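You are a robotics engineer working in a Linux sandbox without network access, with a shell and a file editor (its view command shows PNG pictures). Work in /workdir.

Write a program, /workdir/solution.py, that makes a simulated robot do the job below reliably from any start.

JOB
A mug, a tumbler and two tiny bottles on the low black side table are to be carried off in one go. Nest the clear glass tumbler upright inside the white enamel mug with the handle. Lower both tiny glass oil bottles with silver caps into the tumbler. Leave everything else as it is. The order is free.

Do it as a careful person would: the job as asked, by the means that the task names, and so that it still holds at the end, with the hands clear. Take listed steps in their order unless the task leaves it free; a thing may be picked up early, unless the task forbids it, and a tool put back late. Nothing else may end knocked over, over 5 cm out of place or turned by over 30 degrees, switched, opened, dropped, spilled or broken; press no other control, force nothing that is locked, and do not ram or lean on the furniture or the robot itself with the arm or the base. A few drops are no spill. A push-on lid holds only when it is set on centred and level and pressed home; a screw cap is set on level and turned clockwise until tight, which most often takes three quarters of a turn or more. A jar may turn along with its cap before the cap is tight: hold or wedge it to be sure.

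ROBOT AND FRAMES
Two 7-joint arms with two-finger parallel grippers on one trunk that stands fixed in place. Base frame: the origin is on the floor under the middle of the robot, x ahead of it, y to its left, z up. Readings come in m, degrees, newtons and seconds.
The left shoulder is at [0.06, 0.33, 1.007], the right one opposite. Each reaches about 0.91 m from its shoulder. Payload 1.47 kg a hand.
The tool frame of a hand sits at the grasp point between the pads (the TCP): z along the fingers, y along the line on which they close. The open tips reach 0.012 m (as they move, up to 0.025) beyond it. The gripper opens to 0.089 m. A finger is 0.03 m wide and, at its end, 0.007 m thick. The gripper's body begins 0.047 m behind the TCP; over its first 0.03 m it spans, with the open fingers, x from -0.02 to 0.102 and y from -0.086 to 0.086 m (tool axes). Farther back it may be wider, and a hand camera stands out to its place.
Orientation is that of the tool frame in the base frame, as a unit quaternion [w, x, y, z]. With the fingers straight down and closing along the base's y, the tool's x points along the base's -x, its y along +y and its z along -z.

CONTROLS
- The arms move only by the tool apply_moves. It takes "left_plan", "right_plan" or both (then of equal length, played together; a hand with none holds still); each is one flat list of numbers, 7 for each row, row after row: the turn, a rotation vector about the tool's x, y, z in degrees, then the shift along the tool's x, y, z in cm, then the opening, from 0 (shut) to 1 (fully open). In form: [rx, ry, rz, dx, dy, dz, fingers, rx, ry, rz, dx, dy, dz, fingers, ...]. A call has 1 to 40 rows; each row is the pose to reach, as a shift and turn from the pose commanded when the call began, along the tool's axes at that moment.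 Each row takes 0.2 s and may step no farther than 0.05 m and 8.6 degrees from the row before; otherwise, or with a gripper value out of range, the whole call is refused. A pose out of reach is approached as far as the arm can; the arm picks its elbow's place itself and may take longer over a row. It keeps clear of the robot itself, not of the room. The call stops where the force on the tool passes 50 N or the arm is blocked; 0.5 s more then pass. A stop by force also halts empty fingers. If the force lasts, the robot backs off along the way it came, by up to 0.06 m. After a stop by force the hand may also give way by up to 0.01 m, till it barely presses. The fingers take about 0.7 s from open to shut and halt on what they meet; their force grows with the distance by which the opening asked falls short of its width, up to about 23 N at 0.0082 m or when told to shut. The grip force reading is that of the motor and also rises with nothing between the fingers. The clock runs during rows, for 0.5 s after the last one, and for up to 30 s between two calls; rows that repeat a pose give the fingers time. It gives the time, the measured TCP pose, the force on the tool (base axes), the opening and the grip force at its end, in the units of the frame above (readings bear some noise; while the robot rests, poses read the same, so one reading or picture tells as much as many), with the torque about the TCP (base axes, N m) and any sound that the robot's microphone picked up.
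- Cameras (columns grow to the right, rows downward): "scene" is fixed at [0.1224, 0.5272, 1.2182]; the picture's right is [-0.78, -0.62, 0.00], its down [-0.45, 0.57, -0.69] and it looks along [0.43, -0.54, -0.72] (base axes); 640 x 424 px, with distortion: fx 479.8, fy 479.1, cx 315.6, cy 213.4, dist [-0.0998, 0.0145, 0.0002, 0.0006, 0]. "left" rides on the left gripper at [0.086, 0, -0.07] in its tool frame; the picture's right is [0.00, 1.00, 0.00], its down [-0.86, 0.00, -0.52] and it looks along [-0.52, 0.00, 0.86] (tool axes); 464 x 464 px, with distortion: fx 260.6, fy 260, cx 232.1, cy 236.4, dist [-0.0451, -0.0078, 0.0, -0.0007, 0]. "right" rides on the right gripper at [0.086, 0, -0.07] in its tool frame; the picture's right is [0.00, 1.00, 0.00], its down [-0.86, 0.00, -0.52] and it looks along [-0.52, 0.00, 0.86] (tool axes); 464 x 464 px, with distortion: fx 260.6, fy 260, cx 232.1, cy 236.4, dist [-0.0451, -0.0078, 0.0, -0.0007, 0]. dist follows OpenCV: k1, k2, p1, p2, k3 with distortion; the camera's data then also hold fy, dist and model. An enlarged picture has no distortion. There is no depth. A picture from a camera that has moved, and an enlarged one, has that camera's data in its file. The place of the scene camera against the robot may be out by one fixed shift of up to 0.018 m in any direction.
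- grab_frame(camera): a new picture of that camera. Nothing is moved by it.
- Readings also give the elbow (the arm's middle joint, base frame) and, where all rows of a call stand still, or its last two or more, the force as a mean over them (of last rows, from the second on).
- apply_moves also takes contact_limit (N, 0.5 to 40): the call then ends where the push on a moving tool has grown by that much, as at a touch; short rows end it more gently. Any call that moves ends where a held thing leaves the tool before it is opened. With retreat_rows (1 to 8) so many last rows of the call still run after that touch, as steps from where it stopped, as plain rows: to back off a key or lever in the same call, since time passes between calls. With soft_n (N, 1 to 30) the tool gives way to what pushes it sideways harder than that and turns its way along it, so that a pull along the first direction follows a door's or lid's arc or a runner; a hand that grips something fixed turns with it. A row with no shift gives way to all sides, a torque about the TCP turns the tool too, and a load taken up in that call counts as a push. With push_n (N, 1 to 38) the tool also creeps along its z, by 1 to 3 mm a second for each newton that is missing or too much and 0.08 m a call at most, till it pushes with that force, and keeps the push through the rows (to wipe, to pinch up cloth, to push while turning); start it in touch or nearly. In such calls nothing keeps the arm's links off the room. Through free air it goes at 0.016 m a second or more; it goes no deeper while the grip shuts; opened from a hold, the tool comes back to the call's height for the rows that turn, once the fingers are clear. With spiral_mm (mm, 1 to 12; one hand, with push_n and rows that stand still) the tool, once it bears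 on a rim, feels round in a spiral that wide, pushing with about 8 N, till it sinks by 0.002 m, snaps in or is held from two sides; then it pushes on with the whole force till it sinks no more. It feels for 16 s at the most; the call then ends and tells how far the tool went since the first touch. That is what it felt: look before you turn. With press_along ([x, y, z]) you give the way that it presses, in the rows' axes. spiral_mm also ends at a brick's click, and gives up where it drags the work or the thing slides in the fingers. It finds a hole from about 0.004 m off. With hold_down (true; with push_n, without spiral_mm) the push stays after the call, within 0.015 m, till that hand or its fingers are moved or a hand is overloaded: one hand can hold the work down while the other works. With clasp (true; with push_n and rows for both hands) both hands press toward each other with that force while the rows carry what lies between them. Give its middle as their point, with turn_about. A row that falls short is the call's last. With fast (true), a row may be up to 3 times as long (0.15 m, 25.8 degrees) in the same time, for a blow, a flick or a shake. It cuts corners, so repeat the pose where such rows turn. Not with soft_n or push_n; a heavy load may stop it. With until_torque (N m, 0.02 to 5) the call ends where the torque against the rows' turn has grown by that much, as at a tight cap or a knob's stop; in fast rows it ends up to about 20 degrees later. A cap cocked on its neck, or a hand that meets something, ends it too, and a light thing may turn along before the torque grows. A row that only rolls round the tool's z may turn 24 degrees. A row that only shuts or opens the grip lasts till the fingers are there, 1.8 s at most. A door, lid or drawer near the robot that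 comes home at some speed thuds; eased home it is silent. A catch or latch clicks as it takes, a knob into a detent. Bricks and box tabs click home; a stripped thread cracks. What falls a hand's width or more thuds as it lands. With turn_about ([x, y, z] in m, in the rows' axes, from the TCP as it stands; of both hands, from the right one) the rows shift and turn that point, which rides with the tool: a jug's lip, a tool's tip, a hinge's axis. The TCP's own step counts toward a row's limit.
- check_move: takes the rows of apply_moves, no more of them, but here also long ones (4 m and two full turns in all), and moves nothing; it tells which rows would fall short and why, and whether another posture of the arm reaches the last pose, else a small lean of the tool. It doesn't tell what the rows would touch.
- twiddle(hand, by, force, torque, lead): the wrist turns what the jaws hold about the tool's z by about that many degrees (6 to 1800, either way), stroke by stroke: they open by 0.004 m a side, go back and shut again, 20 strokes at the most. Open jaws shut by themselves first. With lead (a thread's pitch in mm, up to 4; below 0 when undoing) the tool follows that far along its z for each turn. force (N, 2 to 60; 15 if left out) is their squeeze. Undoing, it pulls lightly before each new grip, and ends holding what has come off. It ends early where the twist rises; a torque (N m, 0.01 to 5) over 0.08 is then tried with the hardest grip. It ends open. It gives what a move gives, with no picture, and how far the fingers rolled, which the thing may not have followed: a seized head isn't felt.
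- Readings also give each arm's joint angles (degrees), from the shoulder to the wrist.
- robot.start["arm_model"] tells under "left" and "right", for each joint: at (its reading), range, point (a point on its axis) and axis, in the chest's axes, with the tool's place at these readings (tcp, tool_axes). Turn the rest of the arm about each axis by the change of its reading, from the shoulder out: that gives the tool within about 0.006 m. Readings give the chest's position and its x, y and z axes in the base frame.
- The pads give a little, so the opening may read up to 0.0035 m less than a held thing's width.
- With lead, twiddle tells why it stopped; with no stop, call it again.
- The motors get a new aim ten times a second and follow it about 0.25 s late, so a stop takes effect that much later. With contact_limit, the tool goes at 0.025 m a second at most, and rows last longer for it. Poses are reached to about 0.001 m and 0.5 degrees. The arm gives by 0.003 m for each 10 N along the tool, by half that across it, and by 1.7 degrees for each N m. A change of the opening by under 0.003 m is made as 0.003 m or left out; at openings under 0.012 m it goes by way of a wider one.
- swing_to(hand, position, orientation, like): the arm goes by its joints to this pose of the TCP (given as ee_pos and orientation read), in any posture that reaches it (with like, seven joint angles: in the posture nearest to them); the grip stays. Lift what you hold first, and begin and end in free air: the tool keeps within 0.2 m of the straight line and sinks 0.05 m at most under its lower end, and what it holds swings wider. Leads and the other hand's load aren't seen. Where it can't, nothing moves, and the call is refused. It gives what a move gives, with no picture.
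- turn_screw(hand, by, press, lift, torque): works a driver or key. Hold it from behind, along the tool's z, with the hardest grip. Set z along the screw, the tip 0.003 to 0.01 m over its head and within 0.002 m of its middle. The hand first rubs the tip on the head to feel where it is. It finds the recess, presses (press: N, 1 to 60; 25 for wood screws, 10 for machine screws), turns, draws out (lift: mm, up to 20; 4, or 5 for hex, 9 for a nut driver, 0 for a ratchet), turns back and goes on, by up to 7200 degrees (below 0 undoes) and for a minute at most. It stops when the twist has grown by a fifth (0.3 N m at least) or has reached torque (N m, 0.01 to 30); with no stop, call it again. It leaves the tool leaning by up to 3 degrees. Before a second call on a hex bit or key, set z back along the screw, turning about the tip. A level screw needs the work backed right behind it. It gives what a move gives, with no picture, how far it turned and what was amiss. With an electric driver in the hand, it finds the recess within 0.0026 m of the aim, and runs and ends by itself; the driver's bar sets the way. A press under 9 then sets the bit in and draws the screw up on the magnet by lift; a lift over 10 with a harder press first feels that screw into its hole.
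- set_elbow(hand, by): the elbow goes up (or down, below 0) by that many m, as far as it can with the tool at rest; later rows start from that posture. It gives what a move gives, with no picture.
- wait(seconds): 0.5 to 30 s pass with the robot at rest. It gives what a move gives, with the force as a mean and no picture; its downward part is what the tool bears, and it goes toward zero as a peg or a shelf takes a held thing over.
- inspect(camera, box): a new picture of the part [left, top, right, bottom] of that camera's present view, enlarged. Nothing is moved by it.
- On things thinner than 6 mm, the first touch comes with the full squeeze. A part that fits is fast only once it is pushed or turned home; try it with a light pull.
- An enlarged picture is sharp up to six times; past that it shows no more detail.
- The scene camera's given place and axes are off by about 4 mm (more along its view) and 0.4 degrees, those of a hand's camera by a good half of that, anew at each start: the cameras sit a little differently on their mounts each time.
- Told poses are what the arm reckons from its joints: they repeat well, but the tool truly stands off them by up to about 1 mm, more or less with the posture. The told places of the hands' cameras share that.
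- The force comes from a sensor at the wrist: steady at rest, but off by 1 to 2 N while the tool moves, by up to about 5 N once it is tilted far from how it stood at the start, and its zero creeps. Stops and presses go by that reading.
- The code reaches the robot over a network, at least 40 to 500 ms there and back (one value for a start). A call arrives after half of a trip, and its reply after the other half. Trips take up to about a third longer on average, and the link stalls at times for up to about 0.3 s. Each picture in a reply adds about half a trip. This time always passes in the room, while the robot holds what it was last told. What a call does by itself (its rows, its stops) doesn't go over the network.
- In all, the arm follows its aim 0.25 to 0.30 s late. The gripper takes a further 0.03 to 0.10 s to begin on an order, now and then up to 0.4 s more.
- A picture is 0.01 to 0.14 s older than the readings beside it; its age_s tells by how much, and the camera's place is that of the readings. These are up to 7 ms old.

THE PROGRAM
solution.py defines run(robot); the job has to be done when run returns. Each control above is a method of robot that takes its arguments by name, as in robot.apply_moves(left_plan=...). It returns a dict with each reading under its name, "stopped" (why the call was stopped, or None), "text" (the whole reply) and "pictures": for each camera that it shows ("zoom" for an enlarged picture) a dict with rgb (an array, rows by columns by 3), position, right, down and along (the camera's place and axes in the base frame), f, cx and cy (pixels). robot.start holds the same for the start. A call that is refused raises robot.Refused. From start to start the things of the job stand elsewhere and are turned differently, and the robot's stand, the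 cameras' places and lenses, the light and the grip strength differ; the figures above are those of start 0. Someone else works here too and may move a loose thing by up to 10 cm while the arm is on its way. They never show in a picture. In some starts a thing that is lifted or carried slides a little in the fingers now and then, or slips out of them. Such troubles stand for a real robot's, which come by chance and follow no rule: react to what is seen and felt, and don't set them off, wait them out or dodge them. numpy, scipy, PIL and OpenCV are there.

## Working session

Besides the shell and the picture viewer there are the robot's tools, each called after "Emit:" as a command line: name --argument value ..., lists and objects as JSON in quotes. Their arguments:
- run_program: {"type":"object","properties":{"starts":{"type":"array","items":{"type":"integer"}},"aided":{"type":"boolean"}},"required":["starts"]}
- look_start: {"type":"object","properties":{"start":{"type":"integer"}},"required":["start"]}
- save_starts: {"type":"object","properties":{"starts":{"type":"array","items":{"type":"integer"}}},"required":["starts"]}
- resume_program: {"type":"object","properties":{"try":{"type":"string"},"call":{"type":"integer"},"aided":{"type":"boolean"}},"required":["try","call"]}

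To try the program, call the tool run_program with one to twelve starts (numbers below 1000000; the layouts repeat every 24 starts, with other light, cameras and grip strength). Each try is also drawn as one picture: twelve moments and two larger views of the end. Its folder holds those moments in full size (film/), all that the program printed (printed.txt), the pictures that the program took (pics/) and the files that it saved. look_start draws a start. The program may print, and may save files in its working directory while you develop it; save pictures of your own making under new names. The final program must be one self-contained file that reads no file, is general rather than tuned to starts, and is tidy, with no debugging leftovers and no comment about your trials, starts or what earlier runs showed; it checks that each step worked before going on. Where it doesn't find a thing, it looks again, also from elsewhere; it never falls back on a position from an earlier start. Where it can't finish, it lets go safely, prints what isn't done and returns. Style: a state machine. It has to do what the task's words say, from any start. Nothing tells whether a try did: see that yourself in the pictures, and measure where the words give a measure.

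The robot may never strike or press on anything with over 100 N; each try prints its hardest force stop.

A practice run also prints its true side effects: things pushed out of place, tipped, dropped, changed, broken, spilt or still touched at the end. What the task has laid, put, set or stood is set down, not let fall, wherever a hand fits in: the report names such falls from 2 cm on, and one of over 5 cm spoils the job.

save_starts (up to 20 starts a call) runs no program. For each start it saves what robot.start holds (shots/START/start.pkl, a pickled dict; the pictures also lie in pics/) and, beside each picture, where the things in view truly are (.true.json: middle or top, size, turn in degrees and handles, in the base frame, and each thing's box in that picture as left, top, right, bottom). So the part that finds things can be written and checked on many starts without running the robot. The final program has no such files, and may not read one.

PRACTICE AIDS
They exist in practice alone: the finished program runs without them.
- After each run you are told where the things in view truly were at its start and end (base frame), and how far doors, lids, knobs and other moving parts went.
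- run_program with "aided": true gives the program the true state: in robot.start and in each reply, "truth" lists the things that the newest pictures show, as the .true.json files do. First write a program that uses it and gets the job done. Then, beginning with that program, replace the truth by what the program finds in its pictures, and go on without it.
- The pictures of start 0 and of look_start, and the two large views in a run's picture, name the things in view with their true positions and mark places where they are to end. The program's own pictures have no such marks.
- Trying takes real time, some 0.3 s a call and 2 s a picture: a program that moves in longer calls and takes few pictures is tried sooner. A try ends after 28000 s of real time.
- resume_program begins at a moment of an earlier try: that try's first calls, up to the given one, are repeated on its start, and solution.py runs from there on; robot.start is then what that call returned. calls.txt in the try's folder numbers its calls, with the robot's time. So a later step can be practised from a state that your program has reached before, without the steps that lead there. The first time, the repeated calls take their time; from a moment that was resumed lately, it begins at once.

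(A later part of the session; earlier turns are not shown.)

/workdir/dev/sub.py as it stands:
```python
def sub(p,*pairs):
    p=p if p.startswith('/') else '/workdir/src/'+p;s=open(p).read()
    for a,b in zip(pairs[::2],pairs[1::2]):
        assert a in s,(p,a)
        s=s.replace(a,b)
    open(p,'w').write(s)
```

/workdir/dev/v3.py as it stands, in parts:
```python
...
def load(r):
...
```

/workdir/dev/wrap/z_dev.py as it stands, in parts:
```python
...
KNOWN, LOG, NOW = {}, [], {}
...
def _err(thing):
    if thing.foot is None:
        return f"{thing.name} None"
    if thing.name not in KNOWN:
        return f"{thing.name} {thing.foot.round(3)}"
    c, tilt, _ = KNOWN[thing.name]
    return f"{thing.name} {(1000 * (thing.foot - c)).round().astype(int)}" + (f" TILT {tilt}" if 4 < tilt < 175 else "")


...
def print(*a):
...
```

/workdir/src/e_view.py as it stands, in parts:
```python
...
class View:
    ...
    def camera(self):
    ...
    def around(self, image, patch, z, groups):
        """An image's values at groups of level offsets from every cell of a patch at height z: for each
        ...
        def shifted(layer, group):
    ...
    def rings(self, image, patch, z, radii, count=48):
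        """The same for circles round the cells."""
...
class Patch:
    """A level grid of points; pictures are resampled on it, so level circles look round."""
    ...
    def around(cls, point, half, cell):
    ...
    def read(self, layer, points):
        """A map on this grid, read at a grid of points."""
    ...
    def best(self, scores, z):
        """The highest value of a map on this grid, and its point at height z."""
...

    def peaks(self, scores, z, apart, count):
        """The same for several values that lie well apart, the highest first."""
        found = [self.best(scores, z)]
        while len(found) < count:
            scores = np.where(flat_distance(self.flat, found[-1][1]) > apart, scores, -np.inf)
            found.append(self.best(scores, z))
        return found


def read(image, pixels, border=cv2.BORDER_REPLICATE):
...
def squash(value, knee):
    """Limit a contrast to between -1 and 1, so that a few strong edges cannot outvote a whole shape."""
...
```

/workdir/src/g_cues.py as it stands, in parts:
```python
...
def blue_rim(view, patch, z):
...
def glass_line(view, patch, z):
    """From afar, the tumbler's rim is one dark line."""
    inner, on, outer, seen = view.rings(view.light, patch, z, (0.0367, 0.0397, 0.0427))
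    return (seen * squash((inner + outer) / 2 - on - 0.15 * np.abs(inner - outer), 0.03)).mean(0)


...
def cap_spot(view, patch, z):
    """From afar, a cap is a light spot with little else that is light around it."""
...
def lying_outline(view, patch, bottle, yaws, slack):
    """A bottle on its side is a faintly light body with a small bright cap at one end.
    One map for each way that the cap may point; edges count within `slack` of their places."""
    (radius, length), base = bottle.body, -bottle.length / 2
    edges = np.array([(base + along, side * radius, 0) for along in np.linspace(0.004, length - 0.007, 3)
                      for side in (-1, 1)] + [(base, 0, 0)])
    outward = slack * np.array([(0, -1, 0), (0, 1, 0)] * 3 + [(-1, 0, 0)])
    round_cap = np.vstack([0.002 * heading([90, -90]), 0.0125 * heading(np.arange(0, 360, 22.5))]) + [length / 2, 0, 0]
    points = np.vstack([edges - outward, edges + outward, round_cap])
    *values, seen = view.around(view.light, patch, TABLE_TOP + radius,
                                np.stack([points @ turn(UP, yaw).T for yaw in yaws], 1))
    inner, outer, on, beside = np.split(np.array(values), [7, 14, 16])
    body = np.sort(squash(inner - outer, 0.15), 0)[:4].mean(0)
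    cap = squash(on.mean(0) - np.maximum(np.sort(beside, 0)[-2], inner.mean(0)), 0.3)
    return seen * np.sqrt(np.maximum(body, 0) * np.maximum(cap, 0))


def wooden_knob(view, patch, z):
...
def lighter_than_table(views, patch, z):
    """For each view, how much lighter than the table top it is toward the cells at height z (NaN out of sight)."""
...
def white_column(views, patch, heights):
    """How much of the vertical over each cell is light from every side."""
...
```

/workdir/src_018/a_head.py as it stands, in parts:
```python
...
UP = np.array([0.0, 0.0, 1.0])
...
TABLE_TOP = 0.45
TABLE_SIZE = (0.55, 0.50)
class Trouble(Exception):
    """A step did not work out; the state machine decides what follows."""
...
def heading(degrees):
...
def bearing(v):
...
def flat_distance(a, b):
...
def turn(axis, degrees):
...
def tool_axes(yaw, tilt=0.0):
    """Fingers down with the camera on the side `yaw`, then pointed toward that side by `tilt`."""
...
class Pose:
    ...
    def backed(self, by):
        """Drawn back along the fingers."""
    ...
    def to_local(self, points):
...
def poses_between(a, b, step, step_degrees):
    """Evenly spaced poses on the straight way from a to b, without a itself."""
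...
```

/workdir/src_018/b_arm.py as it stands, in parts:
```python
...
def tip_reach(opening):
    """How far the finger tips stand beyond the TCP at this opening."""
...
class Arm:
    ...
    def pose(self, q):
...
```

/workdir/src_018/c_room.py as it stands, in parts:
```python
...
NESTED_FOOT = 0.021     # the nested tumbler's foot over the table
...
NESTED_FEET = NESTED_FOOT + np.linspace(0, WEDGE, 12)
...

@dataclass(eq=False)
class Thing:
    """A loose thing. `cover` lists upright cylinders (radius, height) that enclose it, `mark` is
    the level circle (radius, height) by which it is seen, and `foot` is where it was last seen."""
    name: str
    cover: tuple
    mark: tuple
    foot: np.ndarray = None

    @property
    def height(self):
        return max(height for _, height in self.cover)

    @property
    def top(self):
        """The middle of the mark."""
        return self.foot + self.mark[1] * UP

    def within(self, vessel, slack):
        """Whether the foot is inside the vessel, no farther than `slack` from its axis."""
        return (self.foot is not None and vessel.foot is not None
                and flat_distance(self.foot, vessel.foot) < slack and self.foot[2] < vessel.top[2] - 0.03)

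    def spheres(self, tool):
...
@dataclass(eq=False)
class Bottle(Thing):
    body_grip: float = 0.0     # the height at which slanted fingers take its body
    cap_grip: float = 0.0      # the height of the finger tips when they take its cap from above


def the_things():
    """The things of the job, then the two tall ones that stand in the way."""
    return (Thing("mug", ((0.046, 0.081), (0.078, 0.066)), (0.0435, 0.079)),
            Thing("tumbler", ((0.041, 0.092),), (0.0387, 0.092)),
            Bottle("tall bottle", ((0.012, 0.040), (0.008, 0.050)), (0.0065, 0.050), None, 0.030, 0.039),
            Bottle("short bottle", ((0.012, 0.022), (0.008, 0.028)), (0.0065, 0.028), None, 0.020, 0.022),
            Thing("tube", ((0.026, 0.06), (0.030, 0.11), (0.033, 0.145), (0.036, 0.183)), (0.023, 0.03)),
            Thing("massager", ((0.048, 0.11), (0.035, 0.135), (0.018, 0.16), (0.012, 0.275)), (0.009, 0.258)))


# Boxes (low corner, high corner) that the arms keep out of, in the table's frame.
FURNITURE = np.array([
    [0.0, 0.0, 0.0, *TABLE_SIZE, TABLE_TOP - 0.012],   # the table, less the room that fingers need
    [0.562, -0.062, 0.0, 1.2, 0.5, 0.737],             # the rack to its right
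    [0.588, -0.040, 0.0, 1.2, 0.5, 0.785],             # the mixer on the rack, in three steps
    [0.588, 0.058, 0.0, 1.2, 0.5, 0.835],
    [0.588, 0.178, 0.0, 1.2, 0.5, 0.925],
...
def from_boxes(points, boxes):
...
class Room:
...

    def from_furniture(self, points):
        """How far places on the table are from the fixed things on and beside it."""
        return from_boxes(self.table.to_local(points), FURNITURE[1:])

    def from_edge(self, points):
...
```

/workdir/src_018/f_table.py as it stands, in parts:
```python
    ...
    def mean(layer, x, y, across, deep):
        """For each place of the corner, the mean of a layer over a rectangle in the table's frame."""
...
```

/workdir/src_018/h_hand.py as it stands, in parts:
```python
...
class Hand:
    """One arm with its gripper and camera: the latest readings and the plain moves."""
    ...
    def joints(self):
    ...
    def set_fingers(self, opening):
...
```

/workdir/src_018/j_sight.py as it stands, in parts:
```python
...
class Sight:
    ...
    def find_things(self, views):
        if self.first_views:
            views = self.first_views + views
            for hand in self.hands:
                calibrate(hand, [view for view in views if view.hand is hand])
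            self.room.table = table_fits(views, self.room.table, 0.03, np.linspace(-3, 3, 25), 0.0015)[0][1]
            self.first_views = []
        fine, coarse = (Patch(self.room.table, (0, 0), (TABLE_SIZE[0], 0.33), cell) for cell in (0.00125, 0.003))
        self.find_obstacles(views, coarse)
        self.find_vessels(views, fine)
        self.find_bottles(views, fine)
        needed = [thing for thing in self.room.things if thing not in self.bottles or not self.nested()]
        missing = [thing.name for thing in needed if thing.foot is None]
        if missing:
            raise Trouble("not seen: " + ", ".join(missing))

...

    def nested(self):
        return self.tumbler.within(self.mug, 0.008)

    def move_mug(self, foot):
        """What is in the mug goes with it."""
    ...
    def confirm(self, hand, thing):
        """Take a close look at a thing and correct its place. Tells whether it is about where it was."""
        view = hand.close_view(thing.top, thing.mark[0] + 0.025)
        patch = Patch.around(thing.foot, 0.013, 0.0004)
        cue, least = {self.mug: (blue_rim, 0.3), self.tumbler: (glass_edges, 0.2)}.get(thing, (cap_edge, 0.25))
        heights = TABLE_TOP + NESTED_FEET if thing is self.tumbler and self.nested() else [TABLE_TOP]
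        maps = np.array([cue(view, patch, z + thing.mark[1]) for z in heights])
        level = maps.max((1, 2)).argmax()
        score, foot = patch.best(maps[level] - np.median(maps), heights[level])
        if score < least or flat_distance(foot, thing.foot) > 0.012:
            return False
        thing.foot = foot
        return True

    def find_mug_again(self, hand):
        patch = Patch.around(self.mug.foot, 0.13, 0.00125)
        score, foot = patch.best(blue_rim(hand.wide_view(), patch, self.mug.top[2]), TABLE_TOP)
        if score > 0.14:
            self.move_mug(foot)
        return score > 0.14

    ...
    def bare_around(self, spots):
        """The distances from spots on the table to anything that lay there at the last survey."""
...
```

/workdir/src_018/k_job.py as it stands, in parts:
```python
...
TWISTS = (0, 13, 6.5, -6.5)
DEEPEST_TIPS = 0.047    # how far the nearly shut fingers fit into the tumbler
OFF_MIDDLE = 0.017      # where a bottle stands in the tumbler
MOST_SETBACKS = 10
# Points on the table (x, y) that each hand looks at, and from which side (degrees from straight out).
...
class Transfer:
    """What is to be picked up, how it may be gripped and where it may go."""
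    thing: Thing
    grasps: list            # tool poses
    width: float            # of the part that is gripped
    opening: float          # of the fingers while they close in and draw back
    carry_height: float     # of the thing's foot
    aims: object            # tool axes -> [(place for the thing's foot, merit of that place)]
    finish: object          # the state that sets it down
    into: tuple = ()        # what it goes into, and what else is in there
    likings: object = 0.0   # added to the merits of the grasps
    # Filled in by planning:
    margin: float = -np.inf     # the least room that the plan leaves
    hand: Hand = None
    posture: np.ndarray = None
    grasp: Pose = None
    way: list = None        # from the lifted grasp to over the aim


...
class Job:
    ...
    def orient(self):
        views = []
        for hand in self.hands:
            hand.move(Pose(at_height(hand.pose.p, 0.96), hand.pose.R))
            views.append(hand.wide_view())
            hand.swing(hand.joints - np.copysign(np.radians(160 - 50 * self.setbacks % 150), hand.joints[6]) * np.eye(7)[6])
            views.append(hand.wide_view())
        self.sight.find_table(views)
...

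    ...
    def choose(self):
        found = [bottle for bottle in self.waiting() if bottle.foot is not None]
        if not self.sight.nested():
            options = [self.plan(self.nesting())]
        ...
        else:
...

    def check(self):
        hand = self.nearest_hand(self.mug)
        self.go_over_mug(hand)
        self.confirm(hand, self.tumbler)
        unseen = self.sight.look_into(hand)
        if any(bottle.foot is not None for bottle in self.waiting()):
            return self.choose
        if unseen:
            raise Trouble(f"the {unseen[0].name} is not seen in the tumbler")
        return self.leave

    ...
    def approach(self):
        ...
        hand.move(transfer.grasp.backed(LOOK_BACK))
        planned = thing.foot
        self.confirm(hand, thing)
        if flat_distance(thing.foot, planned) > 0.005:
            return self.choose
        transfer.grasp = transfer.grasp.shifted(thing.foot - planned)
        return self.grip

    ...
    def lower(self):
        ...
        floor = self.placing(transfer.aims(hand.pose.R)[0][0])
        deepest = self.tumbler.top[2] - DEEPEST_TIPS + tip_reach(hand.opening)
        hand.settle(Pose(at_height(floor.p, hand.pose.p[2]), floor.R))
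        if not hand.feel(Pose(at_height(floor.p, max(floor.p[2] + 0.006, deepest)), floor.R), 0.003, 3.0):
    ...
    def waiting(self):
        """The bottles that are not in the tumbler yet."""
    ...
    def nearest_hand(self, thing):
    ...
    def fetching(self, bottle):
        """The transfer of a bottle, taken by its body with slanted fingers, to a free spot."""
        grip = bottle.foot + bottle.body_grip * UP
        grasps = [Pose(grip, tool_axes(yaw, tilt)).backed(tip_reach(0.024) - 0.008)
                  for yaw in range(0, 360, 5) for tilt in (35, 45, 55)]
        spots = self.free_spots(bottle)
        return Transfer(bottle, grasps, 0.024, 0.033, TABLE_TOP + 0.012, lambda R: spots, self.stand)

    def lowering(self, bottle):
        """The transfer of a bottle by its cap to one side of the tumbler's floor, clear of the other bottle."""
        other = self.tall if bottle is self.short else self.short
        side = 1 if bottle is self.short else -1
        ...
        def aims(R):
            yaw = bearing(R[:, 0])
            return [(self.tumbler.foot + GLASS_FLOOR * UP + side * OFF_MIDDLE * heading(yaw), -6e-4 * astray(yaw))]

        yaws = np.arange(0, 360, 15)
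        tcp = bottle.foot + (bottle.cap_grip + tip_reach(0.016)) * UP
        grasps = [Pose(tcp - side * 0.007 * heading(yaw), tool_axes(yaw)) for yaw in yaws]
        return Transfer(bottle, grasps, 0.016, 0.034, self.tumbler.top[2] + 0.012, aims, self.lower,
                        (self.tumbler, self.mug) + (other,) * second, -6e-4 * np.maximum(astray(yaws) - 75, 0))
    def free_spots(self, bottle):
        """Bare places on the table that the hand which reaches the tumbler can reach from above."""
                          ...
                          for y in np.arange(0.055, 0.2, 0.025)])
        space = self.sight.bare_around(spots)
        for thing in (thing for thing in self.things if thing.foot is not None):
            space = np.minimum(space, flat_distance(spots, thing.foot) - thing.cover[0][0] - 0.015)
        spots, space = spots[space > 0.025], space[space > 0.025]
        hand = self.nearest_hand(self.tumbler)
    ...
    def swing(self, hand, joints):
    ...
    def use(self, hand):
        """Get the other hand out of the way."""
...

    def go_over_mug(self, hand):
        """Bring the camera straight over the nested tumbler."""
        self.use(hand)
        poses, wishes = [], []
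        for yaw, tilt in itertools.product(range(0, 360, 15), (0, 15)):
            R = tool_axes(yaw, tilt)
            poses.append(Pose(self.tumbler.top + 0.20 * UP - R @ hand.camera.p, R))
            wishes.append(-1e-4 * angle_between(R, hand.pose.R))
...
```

```bash
cd /workdir/dev; cat > e.py <<'E'
from sub import sub
sub('c_room.py','''    mark: tuple
    foot: np.ndarray = None

    @property
    def height(self):''','''    mark: tuple
    foot = None
    axis = UP       # from its bottom to its top

    @property
    def lying(self):
        return self.axis[2] < 0.5

    @property
    def height(self):''','''@dataclass(eq=False)
class Bottle(Thing):
    body_grip: float = 0.0     # the height at which slanted fingers take its body
    cap_grip: float = 0.0      # the height of the finger tips when they take its cap from above

''','''class Bottle(Thing):
    """A bottle that has slipped may lie on its side; its foot is then the point under its middle."""
    radius = 0.012

    def __init__(self, name, length, neck, body_grip, cap_grip):
        self.name, self.length = name, length
        self.neck = neck                # the height at which the cap begins
        self.body_grip = body_grip      # the height at which slanted fingers take its body
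        self.cap_grip = cap_grip        # the height of the finger tips when they take its cap from above

    @property
    def cover(self):
        if self.lying:
            return ((self.length / 2 + 0.003, 2 * self.radius),)
        return (self.radius, self.neck), (0.008, self.length)

    @property
    def mark(self):
        return (self.length / 2, self.radius) if self.lying else (0.0065, self.length)

''','''            Bottle("tall bottle", ((0.012, 0.040), (0.008, 0.050)), (0.0065, 0.050), None, 0.030, 0.039),
            Bottle("short bottle", ((0.012, 0.022), (0.008, 0.028)), (0.0065, 0.028), None, 0.020, 0.022),
''','''            Bottle("tall bottle", 0.050, 0.040, 0.030, 0.039),
            Bottle("short bottle", 0.028, 0.022, 0.020, 0.022),
''','''    def from_furniture(self, points):
        """How far places on the table are from the fixed things on and beside it."""
        return from_boxes(self.table.to_local(points), FURNITURE[1:])
''','''    def space(self, points, things):
        """How far places on the table are from the fixed things on and beside it and from these loose ones."""
        loose = [flat_distance(points, thing.foot) - thing.cover[0][0] for thing in things if thing.foot is not None]
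        return np.minimum.reduce([from_boxes(self.table.to_local(points), FURNITURE[1:]), *loose])
''')
sub('g_cues.py','''    (radius, length), base = bottle.body, -bottle.length / 2
    edges = np.array([(base + along, side * radius, 0) for along in np.linspace(0.004, length - 0.007, 3)
                      for side in (-1, 1)] + [(base, 0, 0)])
''','''    edges = np.array([(along, side * bottle.radius, 0) for along in np.linspace(0.004, bottle.neck - 0.007, 3)
                      for side in (-1, 1)] + [(0, 0, 0)]) - [bottle.length / 2, 0, 0]
''','''    round_cap = np.vstack([0.002 * heading([90, -90]), 0.0125 * heading(np.arange(0, 360, 22.5))]) + [length / 2, 0, 0]
    points = np.vstack([edges - outward, edges + outward, round_cap])
    *values, seen = view.around(view.light, patch, TABLE_TOP + radius,''','''    round_cap = np.vstack([0.002 * heading([90, -90]), 0.0125 * heading(np.arange(0, 360, 22.5))])
    points = np.vstack([edges - outward, edges + outward, round_cap + [bottle.neck / 2, 0, 0]])
    *values, seen = view.around(view.light, patch, TABLE_TOP + bottle.radius,''','''    """From afar, the tumbler's rim is one dark line."""
    inner, on, outer, seen = view.rings(view.light, patch, z, (0.0367, 0.0397, 0.0427))
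    return (seen * squash((inner + outer) / 2 - on - 0.15 * np.abs(inner - outer), 0.03)).mean(0)
''','''    """From afar, the tumbler's rim is one dark line. The map is widened, as views differ on its place."""
    inner, on, outer, seen = view.rings(view.light, patch, z, (0.0367, 0.0397, 0.0427))
    line = (seen * squash((inner + outer) / 2 - on - 0.15 * np.abs(inner - outer), 0.03)).mean(0)
    return cv2.GaussianBlur(np.maximum(ndimage.maximum_filter(line, 5) - 0.2, 0), (0, 0), 1.0)
''')
p='/workdir/src/j_sight.py';s=open(p).read()
a=s.index('        fine, coarse =');b=s.index('    def nested(self)')
s=s[:a]+'''        fine, medium, coarse = (Patch(self.room.table, (0, 0), (TABLE_SIZE[0], 0.33), cell)
                                for cell in (0.00125, 0.002, 0.003))
        self.find_obstacles(views, coarse)
        self.find_vessels(views, fine)
        self.find_standing_bottles(views, fine)
        self.find_lying_bottles(views, medium)

    def find_obstacles(self, views, patch):
        column = white_column(views, patch, TABLE_TOP + np.linspace(0.02, 0.14, 5))
        knob = sum(wooden_knob(view, patch, TABLE_TOP + self.massager.mark[1]) for view in views)
        for thing, scores, least in ((self.tube, column, 0.62), (self.massager, knob, 0.9)):
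            score, foot = patch.best(scores, TABLE_TOP)
            if score > least:
                thing.foot = foot
            elif thing.foot is None:
                raise Trouble(f"the {thing.name} is not seen")
        cluttered = (lighter_than_table(views, patch, TABLE_TOP + 0.005) < 0.35).mean(0) < 0.15
        self.bare = patch, ndimage.distance_transform_edt(~cluttered) * patch.cell

    def find_vessels(self, views, patch):
        """A tumbler that is not on the table may be in the mug, which only a close look can tell."""
        mug, tumbler = self.mug, self.tumbler
        score, foot = patch.best(sum(blue_rim(view, patch, TABLE_TOP + mug.mark[1]) for view in views), TABLE_TOP)
        if score < 0.2:
            raise Trouble("the mug is not seen")
        self.move_mug(foot)
        free = self.room.space(patch.flat, (mug, self.tube, self.massager)) > 0.025
        rims = sum(glass_line(view, patch, TABLE_TOP + tumbler.mark[1]) for view in views)
        score, foot = patch.best(rims * free, TABLE_TOP)
        tumbler.foot = foot if score > 0.3 else mug.foot + NESTED_FOOT * UP

    def find_standing_bottles(self, views, patch):
        """A cap also shows, more weakly, at the height of the other one, so the strongest go first."""
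        free = (self.room.space(patch.flat, ()) > 0.005) & (flat_distance(patch.flat, self.mug.foot) > 0.08)
        found = []
        for bottle in self.bottles:
            spots = sum(cap_spot(view, patch, TABLE_TOP + bottle.length) for view in views)
            found += [(*peak, bottle) for peak in patch.peaks(spots * free, TABLE_TOP, 0.02, 2)]
            if not bottle.within(self.tumbler, 0.035):
                bottle.foot = None
        taken = {}
        for score, foot, bottle in sorted(found, key=lambda entry: -entry[0]):
            if score > 1.3 and bottle not in taken and all(flat_distance(foot, other) > 0.02 for other in taken.values()):
                taken[bottle] = bottle.foot = foot
                bottle.axis = UP

    def find_lying_bottles(self, views, patch):
        yaws = np.arange(0, 360, 15)
        maps = {bottle: sum(lying_outline(view, patch, bottle, yaws, 0.003) for view in views)
                for bottle in self.bottles if bottle.foot is None}
        for bottle in sorted(maps, key=lambda bottle: -maps[bottle].max()):
            free = self.room.space(patch.flat, (self.mug, self.tumbler, *self.bottles)) > 0.008
            score, foot, layer = patch.best_of(maps[bottle] * free, TABLE_TOP)
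            if score > 1.2:
                bottle.foot, bottle.axis = foot, heading(yaws[layer])

'''+s[b:]
a=s.index('        cue, least = {self.mug');b=s.index('    def find_mug_again')
s=s[:a]+'''        cue, least = {self.mug: (blue_rim, 0.3), self.tumbler: (glass_edges, 0.2)}.get(thing, (cap_edge, 0.25))
        if thing.lying:
            yaws = np.arange(0, 360, 4)
            score, foot, layer = patch.best_of(lying_outline(view, patch, thing, yaws, 0.0012), TABLE_TOP)
            thing.axis = heading(yaws[layer])
        else:
            rises = NESTED_FEET if thing is self.tumbler and self.nested() else [0.0]
            maps = np.array([cue(view, patch, TABLE_TOP + rise + thing.mark[1]) for rise in rises])
            score, foot, layer = patch.best_of(maps - np.median(maps), TABLE_TOP)
            foot = foot + rises[layer] * UP
        if score < least or flat_distance(foot, thing.foot) > 0.012:
            return False
        thing.foot = foot
        return True

'''+s[b:]
open(p,'w').write(s)
sub('e_view.py','''    def peaks(self''','''    def best_of(self, maps, z):
        """The same for a stack of maps, and which of them it is in."""
        layer = maps.max((1, 2)).argmax()
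        return (*self.best(maps[layer], z), layer)

    def peaks(self''','''"""The same for several values that lie well apart, the highest first."""''','''"""Several high values of a map that lie well apart, with their points, the highest first."""''')
sub('k_job.py','''MOST_SETBACKS = 10''','''MOST_SETBACKS = 14''',
'''    margin: float = -np.inf     # the least room that the plan leaves''','''    margin: float = -np.inf  # the least room that the plan leaves''',
'''            hand.swing(hand.joints - np.copysign(np.radians(160 - 50 * self.setbacks % 150), hand.joints[6]) * np.eye(7)[6])
''','''            rolled = hand.joints
            rolled[6] -= np.copysign(np.radians((160, 110, 60)[self.setbacks % 3]), rolled[6])
            hand.swing(rolled)
''','''        found = [bottle for bottle in self.waiting() if bottle.foot is not None]
''','''        found = sorted((bottle for bottle in self.waiting() if bottle.foot is not None), key=lambda bottle: bottle.lying)
''','''        hand = self.nearest_hand(self.mug)
        self.go_over_mug(hand)
        self.confirm(hand, self.tumbler)
        unseen''','''        """The two rims show apart from aside; the bottles in the tumbler show from straight above."""
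        hand = self.nearest_hand(self.mug)
        self.use(hand)
        self.go_over_tumbler(hand, np.zeros(3), 0.07)
        self.confirm(hand, self.mug)
        if not self.sight.confirm(hand, self.tumbler):
            self.tumbler.foot = None
            raise Trouble("the tumbler is not seen in the mug")
        self.go_over_tumbler(hand, hand.camera.p, 0.20)
        unseen''','''        planned = thing.foot
        self.confirm(hand, thing)
        if flat_distance(thing.foot, planned) > 0.005:
            return self.choose
        transfer.grasp = transfer.grasp.shifted(thing.foot - planned)''','''        foot, axis = thing.foot, thing.axis
        self.confirm(hand, thing)
        if flat_distance(thing.foot, foot) > 0.005 or thing.axis @ axis < 0.985:
            return self.choose
        transfer.grasp = transfer.grasp.shifted(thing.foot - foot)''',
'''        deepest = self.tumbler.top[2] - DEEPEST_TIPS + tip_reach(hand.opening)
''','''        deepest = self.tumbler.top[2] - DEEPEST_TIPS + 0.6 * transfer.width + tip_reach(hand.opening)
''','''DEEPEST_TIPS = 0.047    # how far the nearly shut fingers fit into the tumbler''','''DEEPEST_TIPS = 0.0566   # how far the shut fingers fit into the tumbler; opened, they fit less far''',
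'''        grip = bottle.foot + bottle.body_grip * UP
        grasps = [Pose(grip, tool_axes(yaw, tilt)).backed(tip_reach(0.024) - 0.008)
                  for yaw in range(0, 360, 5) for tilt in (35, 45, 55)]
        spots = self.free_spots(bottle)
''','''        if bottle.lying:
            slants = itertools.product(bearing(bottle.axis) + np.array([0, 180]), (0, 15, 30, 45), (0, 12, -12))
            attitudes = [turn(bottle.axis, roll) @ tool_axes(yaw, tilt) for yaw, tilt, roll in slants]
            grasps = [Pose(bottle.foot + (0.003 + np.abs(R[2, :2]) @ [0.013, 0.02]) * UP, R).backed(tip_reach(0.024))
                      for R in attitudes]
        else:
            grasps = [Pose(bottle.foot + bottle.body_grip * UP, tool_axes(yaw, tilt)).backed(tip_reach(0.024) - 0.008)
                      for yaw in range(0, 360, 5) for tilt in (35, 45, 55)]
        spots = self.free_spots(bottle)
''','''        """The transfer of a bottle by its cap to one side of the tumbler's floor, clear of the other bottle."""
''','''        """The transfer of a bottle, taken from above, to one side of the tumbler, clear of the other bottle."""
        if bottle.lying:
            yaws, tips, width, off_middle = bearing(bottle.axis) + np.array([0, 180]), 0.006, 0.024, 0.026 - bottle.length / 2
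        else:
            yaws, tips, width, off_middle = np.arange(0, 360, 15), bottle.cap_grip, 0.016, OFF_MIDDLE
''','''side * OFF_MIDDLE * heading(yaw), -6e-4''','''side * off_middle * heading(yaw), -6e-4''','''        yaws = np.arange(0, 360, 15)
        tcp = bottle.foot + (bottle.cap_grip + tip_reach(0.016)) * UP
        grasps = [Pose(tcp - side * 0.007 * heading(yaw), tool_axes(yaw)) for yaw in yaws]
        return Transfer(bottle, grasps, 0.016, 0.034,''','''        tcp = bottle.foot + (tips + tip_reach(width)) * UP
        grasps = [Pose(tcp - 0.4 * side * off_middle * heading(yaw), tool_axes(yaw)) for yaw in yaws]
        return Transfer(bottle, grasps, width, 0.034,''','''        space = self.sight.bare_around(spots)
        for thing in (thing for thing in self.things if thing.foot is not None):
            space = np.minimum(space, flat_distance(spots, thing.foot) - thing.cover[0][0] - 0.015)
''','''        space = np.minimum(self.sight.bare_around(spots), self.room.space(spots, self.things) - 0.015)
''','''    def go_over_mug(self, hand):
        """Bring the camera straight over the nested tumbler."""
        self.use(hand)
''','''    def go_over_tumbler(self, hand, point, height):
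        """Bring a point on the tool straight over the tumbler's rim."""
''','''self.tumbler.top + 0.20 * UP - R @ hand.camera.p''','''self.tumbler.top + height * UP - R @ point''')
E
PYTHONPATH=. python3 e.py; cat fake.py; cat mc.py | head -60; cat build.py
```

```text
"""kinematic fake robot for dry runs of the planner"""
import sys,time
from lib import *
load_src(globals())
class Fake:
    class Refused(Exception): pass
    def __init__(s,n):
        s.start=start(n);s.n=n;s.st=dict(s.start);s.truth=truth(n)
        ch=Pose(np.array(s.st['chest position']),np.array(s.st['chest axes']).T)
        s.arm={h:Arm(s.st['arm_model'][h],ch) for h in('left','right')};s.log=[];s.t=0
    def put(s,h,q):
        P=s.arm[h].pose(q);s.st[h+'_ee_pos']=P.p.tolist();s.st[h+'_orientation']=np.roll(Rot.from_matrix(P.R).as_quat(),1).tolist();s.st[h+'_joint angles']=np.degrees(q).tolist();s.st['stopped']=None
    def swing_to(s,hand,position,orientation,like):
        s.put(hand,np.radians(like));s.log.append('s');return dict(s.st)
    def apply_moves(s,left_plan=None,right_plan=None,contact_limit=None):
        h='left' if left_plan else 'right';rows=np.reshape(left_plan or right_plan,(-1,7))
        q=np.radians(s.st[h+'_joint angles']);P=s.arm[h].pose(q)
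        assert len(rows)<=40
        pr=np.zeros(7)
        for r in rows:
            assert np.linalg.norm(r[3:6]-pr[3:6])<5 and (Rot.from_rotvec(r[:3],degrees=True).inv()*Rot.from_rotvec(pr[:3],degrees=True)).magnitude()*57.3<8.6
            pr=r
            q,ok=s.arm[h].solve(P.to_base(r[3:6]/100)[None],(P.R@Rot.from_rotvec(r[:3],degrees=True).as_matrix())[None],q[None]);q=q[0]
            if not ok[0]: print('   SHORT',h)
        s.put(h,q);o=rows[-1,6]*FULL_OPEN
        s.st[h+'_opening']=o+0.008 if min(abs(o-w+SQUEEZE) for w in(0.08,0.024,0.016))<1e-4 else o
        s.st[h+'_mean force']=[0,0,0]
        s.log.append('m');return dict(s.st)
    def grab_frame(s,camera): s.log.append('G');return dict(s.st)
    def inspect(s,camera,box): s.log.append('Z');return dict(s.st,pictures={'zoom':s.start['pictures'][camera]})
def _true(self):
    k={}
    for t in self.hands[0].robot.truth:
        n=t['name']
        if n=='small oil bottle': n='tall bottle' if max(t['size'])>0.03 else 'short bottle'
        if n=='enamel mug': k['mug']=at_height(t['centre'],0.45)-0.016*heading(t['yaw'])
        else: k[n]=at_height(t['centre'],0.45)
    return k
def _table(self,views):
    R=turn(UP,-45);self.room.table=Pose(at_height(_true(self)['mug'],0)-R@[0.085,0.258,0],R)
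def _things(self,views):
    k=_true(self);k.update(tube=self.room.on_table(0.35,0.098),massager=self.room.on_table(0.496,0.213))
    k.update({n:self.room.on_table(*p) for n,p in MOVED.items()})
    for t in self.room.things:
        if t.foot is None: t.foot=k[t.name]
def _confirm(self,hand,thing):
    if thing.name.endswith('bottle') and thing.foot[2]<0.455: thing.foot[2]=0.45
    if thing.name=='tumbler' and thing.foot[2]>0.455: thing.foot[2]=0.471
    return True
MOVED={}
Sight.find_table,Sight.find_things,Sight.confirm=_table,_things,_confirm
Sight.look_into=lambda *a:[]
Sight.bare_around=lambda self,spots:flat_distance(spots,self.room.on_table(0.127,0.118))-0.04
_choose=Job.choose
def choose(j):
    r=_choose(j)
    if r.__name__=='approach': print('  plan',j.transfer.thing.name,j.transfer.finish.__name__,j.hand.name,round(j.transfer.margin,4),round(bearing(j.transfer.grasp.R[:,0])+45),round(np.degrees(np.arccos(-j.transfer.grasp.R[2,2]))),np.degrees(j.transfer.posture).round().astype(int))
    return r
Job.choose=choose
Job.recover=lambda self:None
if __name__=='__main__':
  for n in map(int,sys.argv[1:]):
    t=time.time();f=Fake(n);print('=== start',n);j=Job(f);j.run()
    print(''.join(f.log),round(time.time()-t,1))
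from fake import *
rng=np.random.default_rng(int(sys.argv[2]) if len(sys.argv)>2 else 0)
def setup(n,sd=0.0015):
    f=Fake(n);j=Job(f);j.sight.find_table([]);j.sight.find_things([])
    T=j.room.table
    j.room.table=Pose(T.to_base([0.002+sd*rng.normal(),sd*rng.normal(),0]),turn(UP,0.2*rng.normal())@T.R)
    for t in j.things: t.foot=t.foot+[-0.001+sd*rng.normal(),sd*rng.normal(),0]
    for h in j.hands: j.rest(h)
    return j
if __name__=='__main__':
  for n in map(int,sys.argv[1].split(',')):
    o=[]
    for k in range(6):
        j=setup(n);j.tumbler.foot=j.mug.foot+0.021*UP;t=time.time()
        a=j.plan(j.fetching(j.tall));j.tall.foot=j.tumbler.foot+[0.017,0,0.011];b=j.plan(j.fetching(j.short))
        o.append('/'.join(f"{1000*x.margin:.1f}"+(f"{x.hand.name[0]}{np.degrees(x.posture[2]):.0f},{np.degrees(x.posture[4]):.0f}" if x.hand else '') for x in(a,b)))
    print(n,j.room.table.p.round(2),*o,round(time.time()-t,1))
import glob,sys,os
files={os.path.basename(f):f for f in glob.glob('/workdir/src/*.py')}
for extra in sys.argv[1:]:
    files[os.path.basename(extra)]=extra
s=''.join(open(files[k]).read() for k in sorted(files))
open('/workdir/solution.py','w').write(s)
print(len(s.splitlines()),'lines')
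```

```bash
cd /workdir/dev; cat > e.py <<'E'
from sub import sub
sub('k_job.py','''        if unseen:
            raise Trouble(f"the {unseen[0].name} is not seen in the tumbler")
''','''        for bottle in unseen:
            bottle.foot = None
        if unseen:
            raise Trouble(f"the {unseen[0].name} is not seen in the tumbler")
''')
sub('/workdir/dev/wrap/z_dev.py','''    c, tilt, _ = KNOWN[thing.name]
    return f"{thing.name} {(1000 * (thing.foot - c)).round().astype(int)}" + (f" TILT {tilt}" if 4 < tilt < 175 else "")''','''    c, tilt, yaw = KNOWN[thing.name]
    return (f"{thing.name} {(1000 * (thing.foot - c)).round().astype(int)}" + (f" tilt {tilt} yaw {yaw}" if 4 < tilt < 175 else "")
            + (f" LYING {bearing(thing.axis):.0f}" if thing.lying else ""))''')
E
PYTHONPATH=. python3 e.py; cat > wrap/zz_force.py <<'E'


# ---- forced drops
_follow = Hand.follow
FORCE = {}


def _forced(self, poses, **limits):
    if "rng" not in FORCE:
        FORCE["rng"] = rng = np.random.default_rng(int(self.first_view.rgb.sum()))
        FORCE["plan"] = {n: (rng.choice([0.024, 0.016, 0.016]), rng.choice(["grip", "carry"])) for n in ("tall bottle", "short bottle")}
    plan = self.load and FORCE["plan"].get(self.load.thing.name)
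    if plan and NOW["state"] == plan[1] and abs(self.load.opening - plan[0]) < 0.005 and not limits:
        name = self.load.thing.name
        del FORCE["plan"][name]
        k = int(FORCE["rng"].integers(1, len(poses) + 1))
        _follow(self, poses[:k])
        if plan[0] > 0.02:
            _follow(self, poses_between(self.pose, Pose(self.pose.p + 0.01 * UP, self.pose.R @ turn([0, 1, 0], -22)), 0.01, 6))
        print("   forced drop", name, plan, self.pose.p.round(3))
        self.load = None
        self.set_fingers(0.033)
        raise Trouble(f"the {name} slipped out of the fingers (forced)")
    return _follow(self, poses, **limits)


Hand.follow = _forced
E
python3 fake.py 0 9; python3 build.py wrap/z_dev.py wrap/zz_force.py; grep -n "" ../runs/018_start121/calls.txt | grep inspect | head -5
```

```text
=== start 0
  plan tumbler seat left 0.012 -75 0 [ 24  43   0 114   0  23 -96]
  plan tall bottle stand right 0.0061 80 45 [  8  68   0 118 -24 -51  -4]
the tall bottle is let go without a touch
  plan tall bottle lower left 0.012 60 0 [ 24  39   0 130   0  11  39]
  plan short bottle stand right 0.0129 50 45 [ 24  70   0 117  17 -52   3]
the short bottle is let go without a touch
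  plan short bottle lower left 0.012 45 0 [ 33  44   0 123   0  13  33]
The tumbler is nested in the mug and both bottles are in the tumbler.
mGsGmGsGssGssGsGsssGsGsGsmmmmmmmmmmmmmmmmmmmmmmmmmmmmmmmmmmmmmmmmmmmmmmmmssssssmmmmmmmmmmmmmmmmmmmmmmmmmmssssssmmmmmmmmmmmmmmmmmmmmmmmmmmmmmmssssssssmmmmmmmmmmmmmmmmmmmmmmmmmmsssssmmmmmmmmmmmmmmssss 9.8
=== start 9
  plan tumbler seat left 0.0095 -75 0 [ 35  53   0  92   0  35 -85]
  plan tall bottle stand right 0.0024 80 45 [ 22  71   0 105 -14 -41   1]
the tall bottle is let go without a touch
  plan tall bottle lower left 0.012 60 0 [ 10  39   0 129   0  12  25]
  plan short bottle stand right 0.0051 50 35 [  41   69  -23   80 -128   -4  163]
   SHORT right
   SHORT right
   SHORT right
   SHORT right
   SHORT right
   SHORT right
   SHORT right
   SHORT right
   SHORT right
   SHORT right
   SHORT right
   SHORT right
   SHORT right
   SHORT right
the short bottle is let go without a touch
  plan short bottle lower left 0.012 105 0 [32 68  0 70  0 42 92]
The tumbler is nested in the mug and both bottles are in the tumbler.
mGsGmGsGsssGssGssGsssGsGsGsmmmmmmmmmmmmmmmmmmmmmmmmmmmmmmmmmmmmmmmmmmmmmmmmmssssssmmmmmmmmmmmmmmmmmmmmmmmmmmsssssmmmmmmmmmmmmmmmmmmmmmmmmmmmmmmssssssmmmmmmmmmmmmmmmmmmmmmmmmmmmmsssssssmmmmmmmmmmmmmmsss 15.7
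1658 lines
28:28 52.5 s inspect
36:36 66.7 s inspect
80:80 125.1 s inspect
81:81 125.4 s inspect
88:88 140.7 s inspect
```

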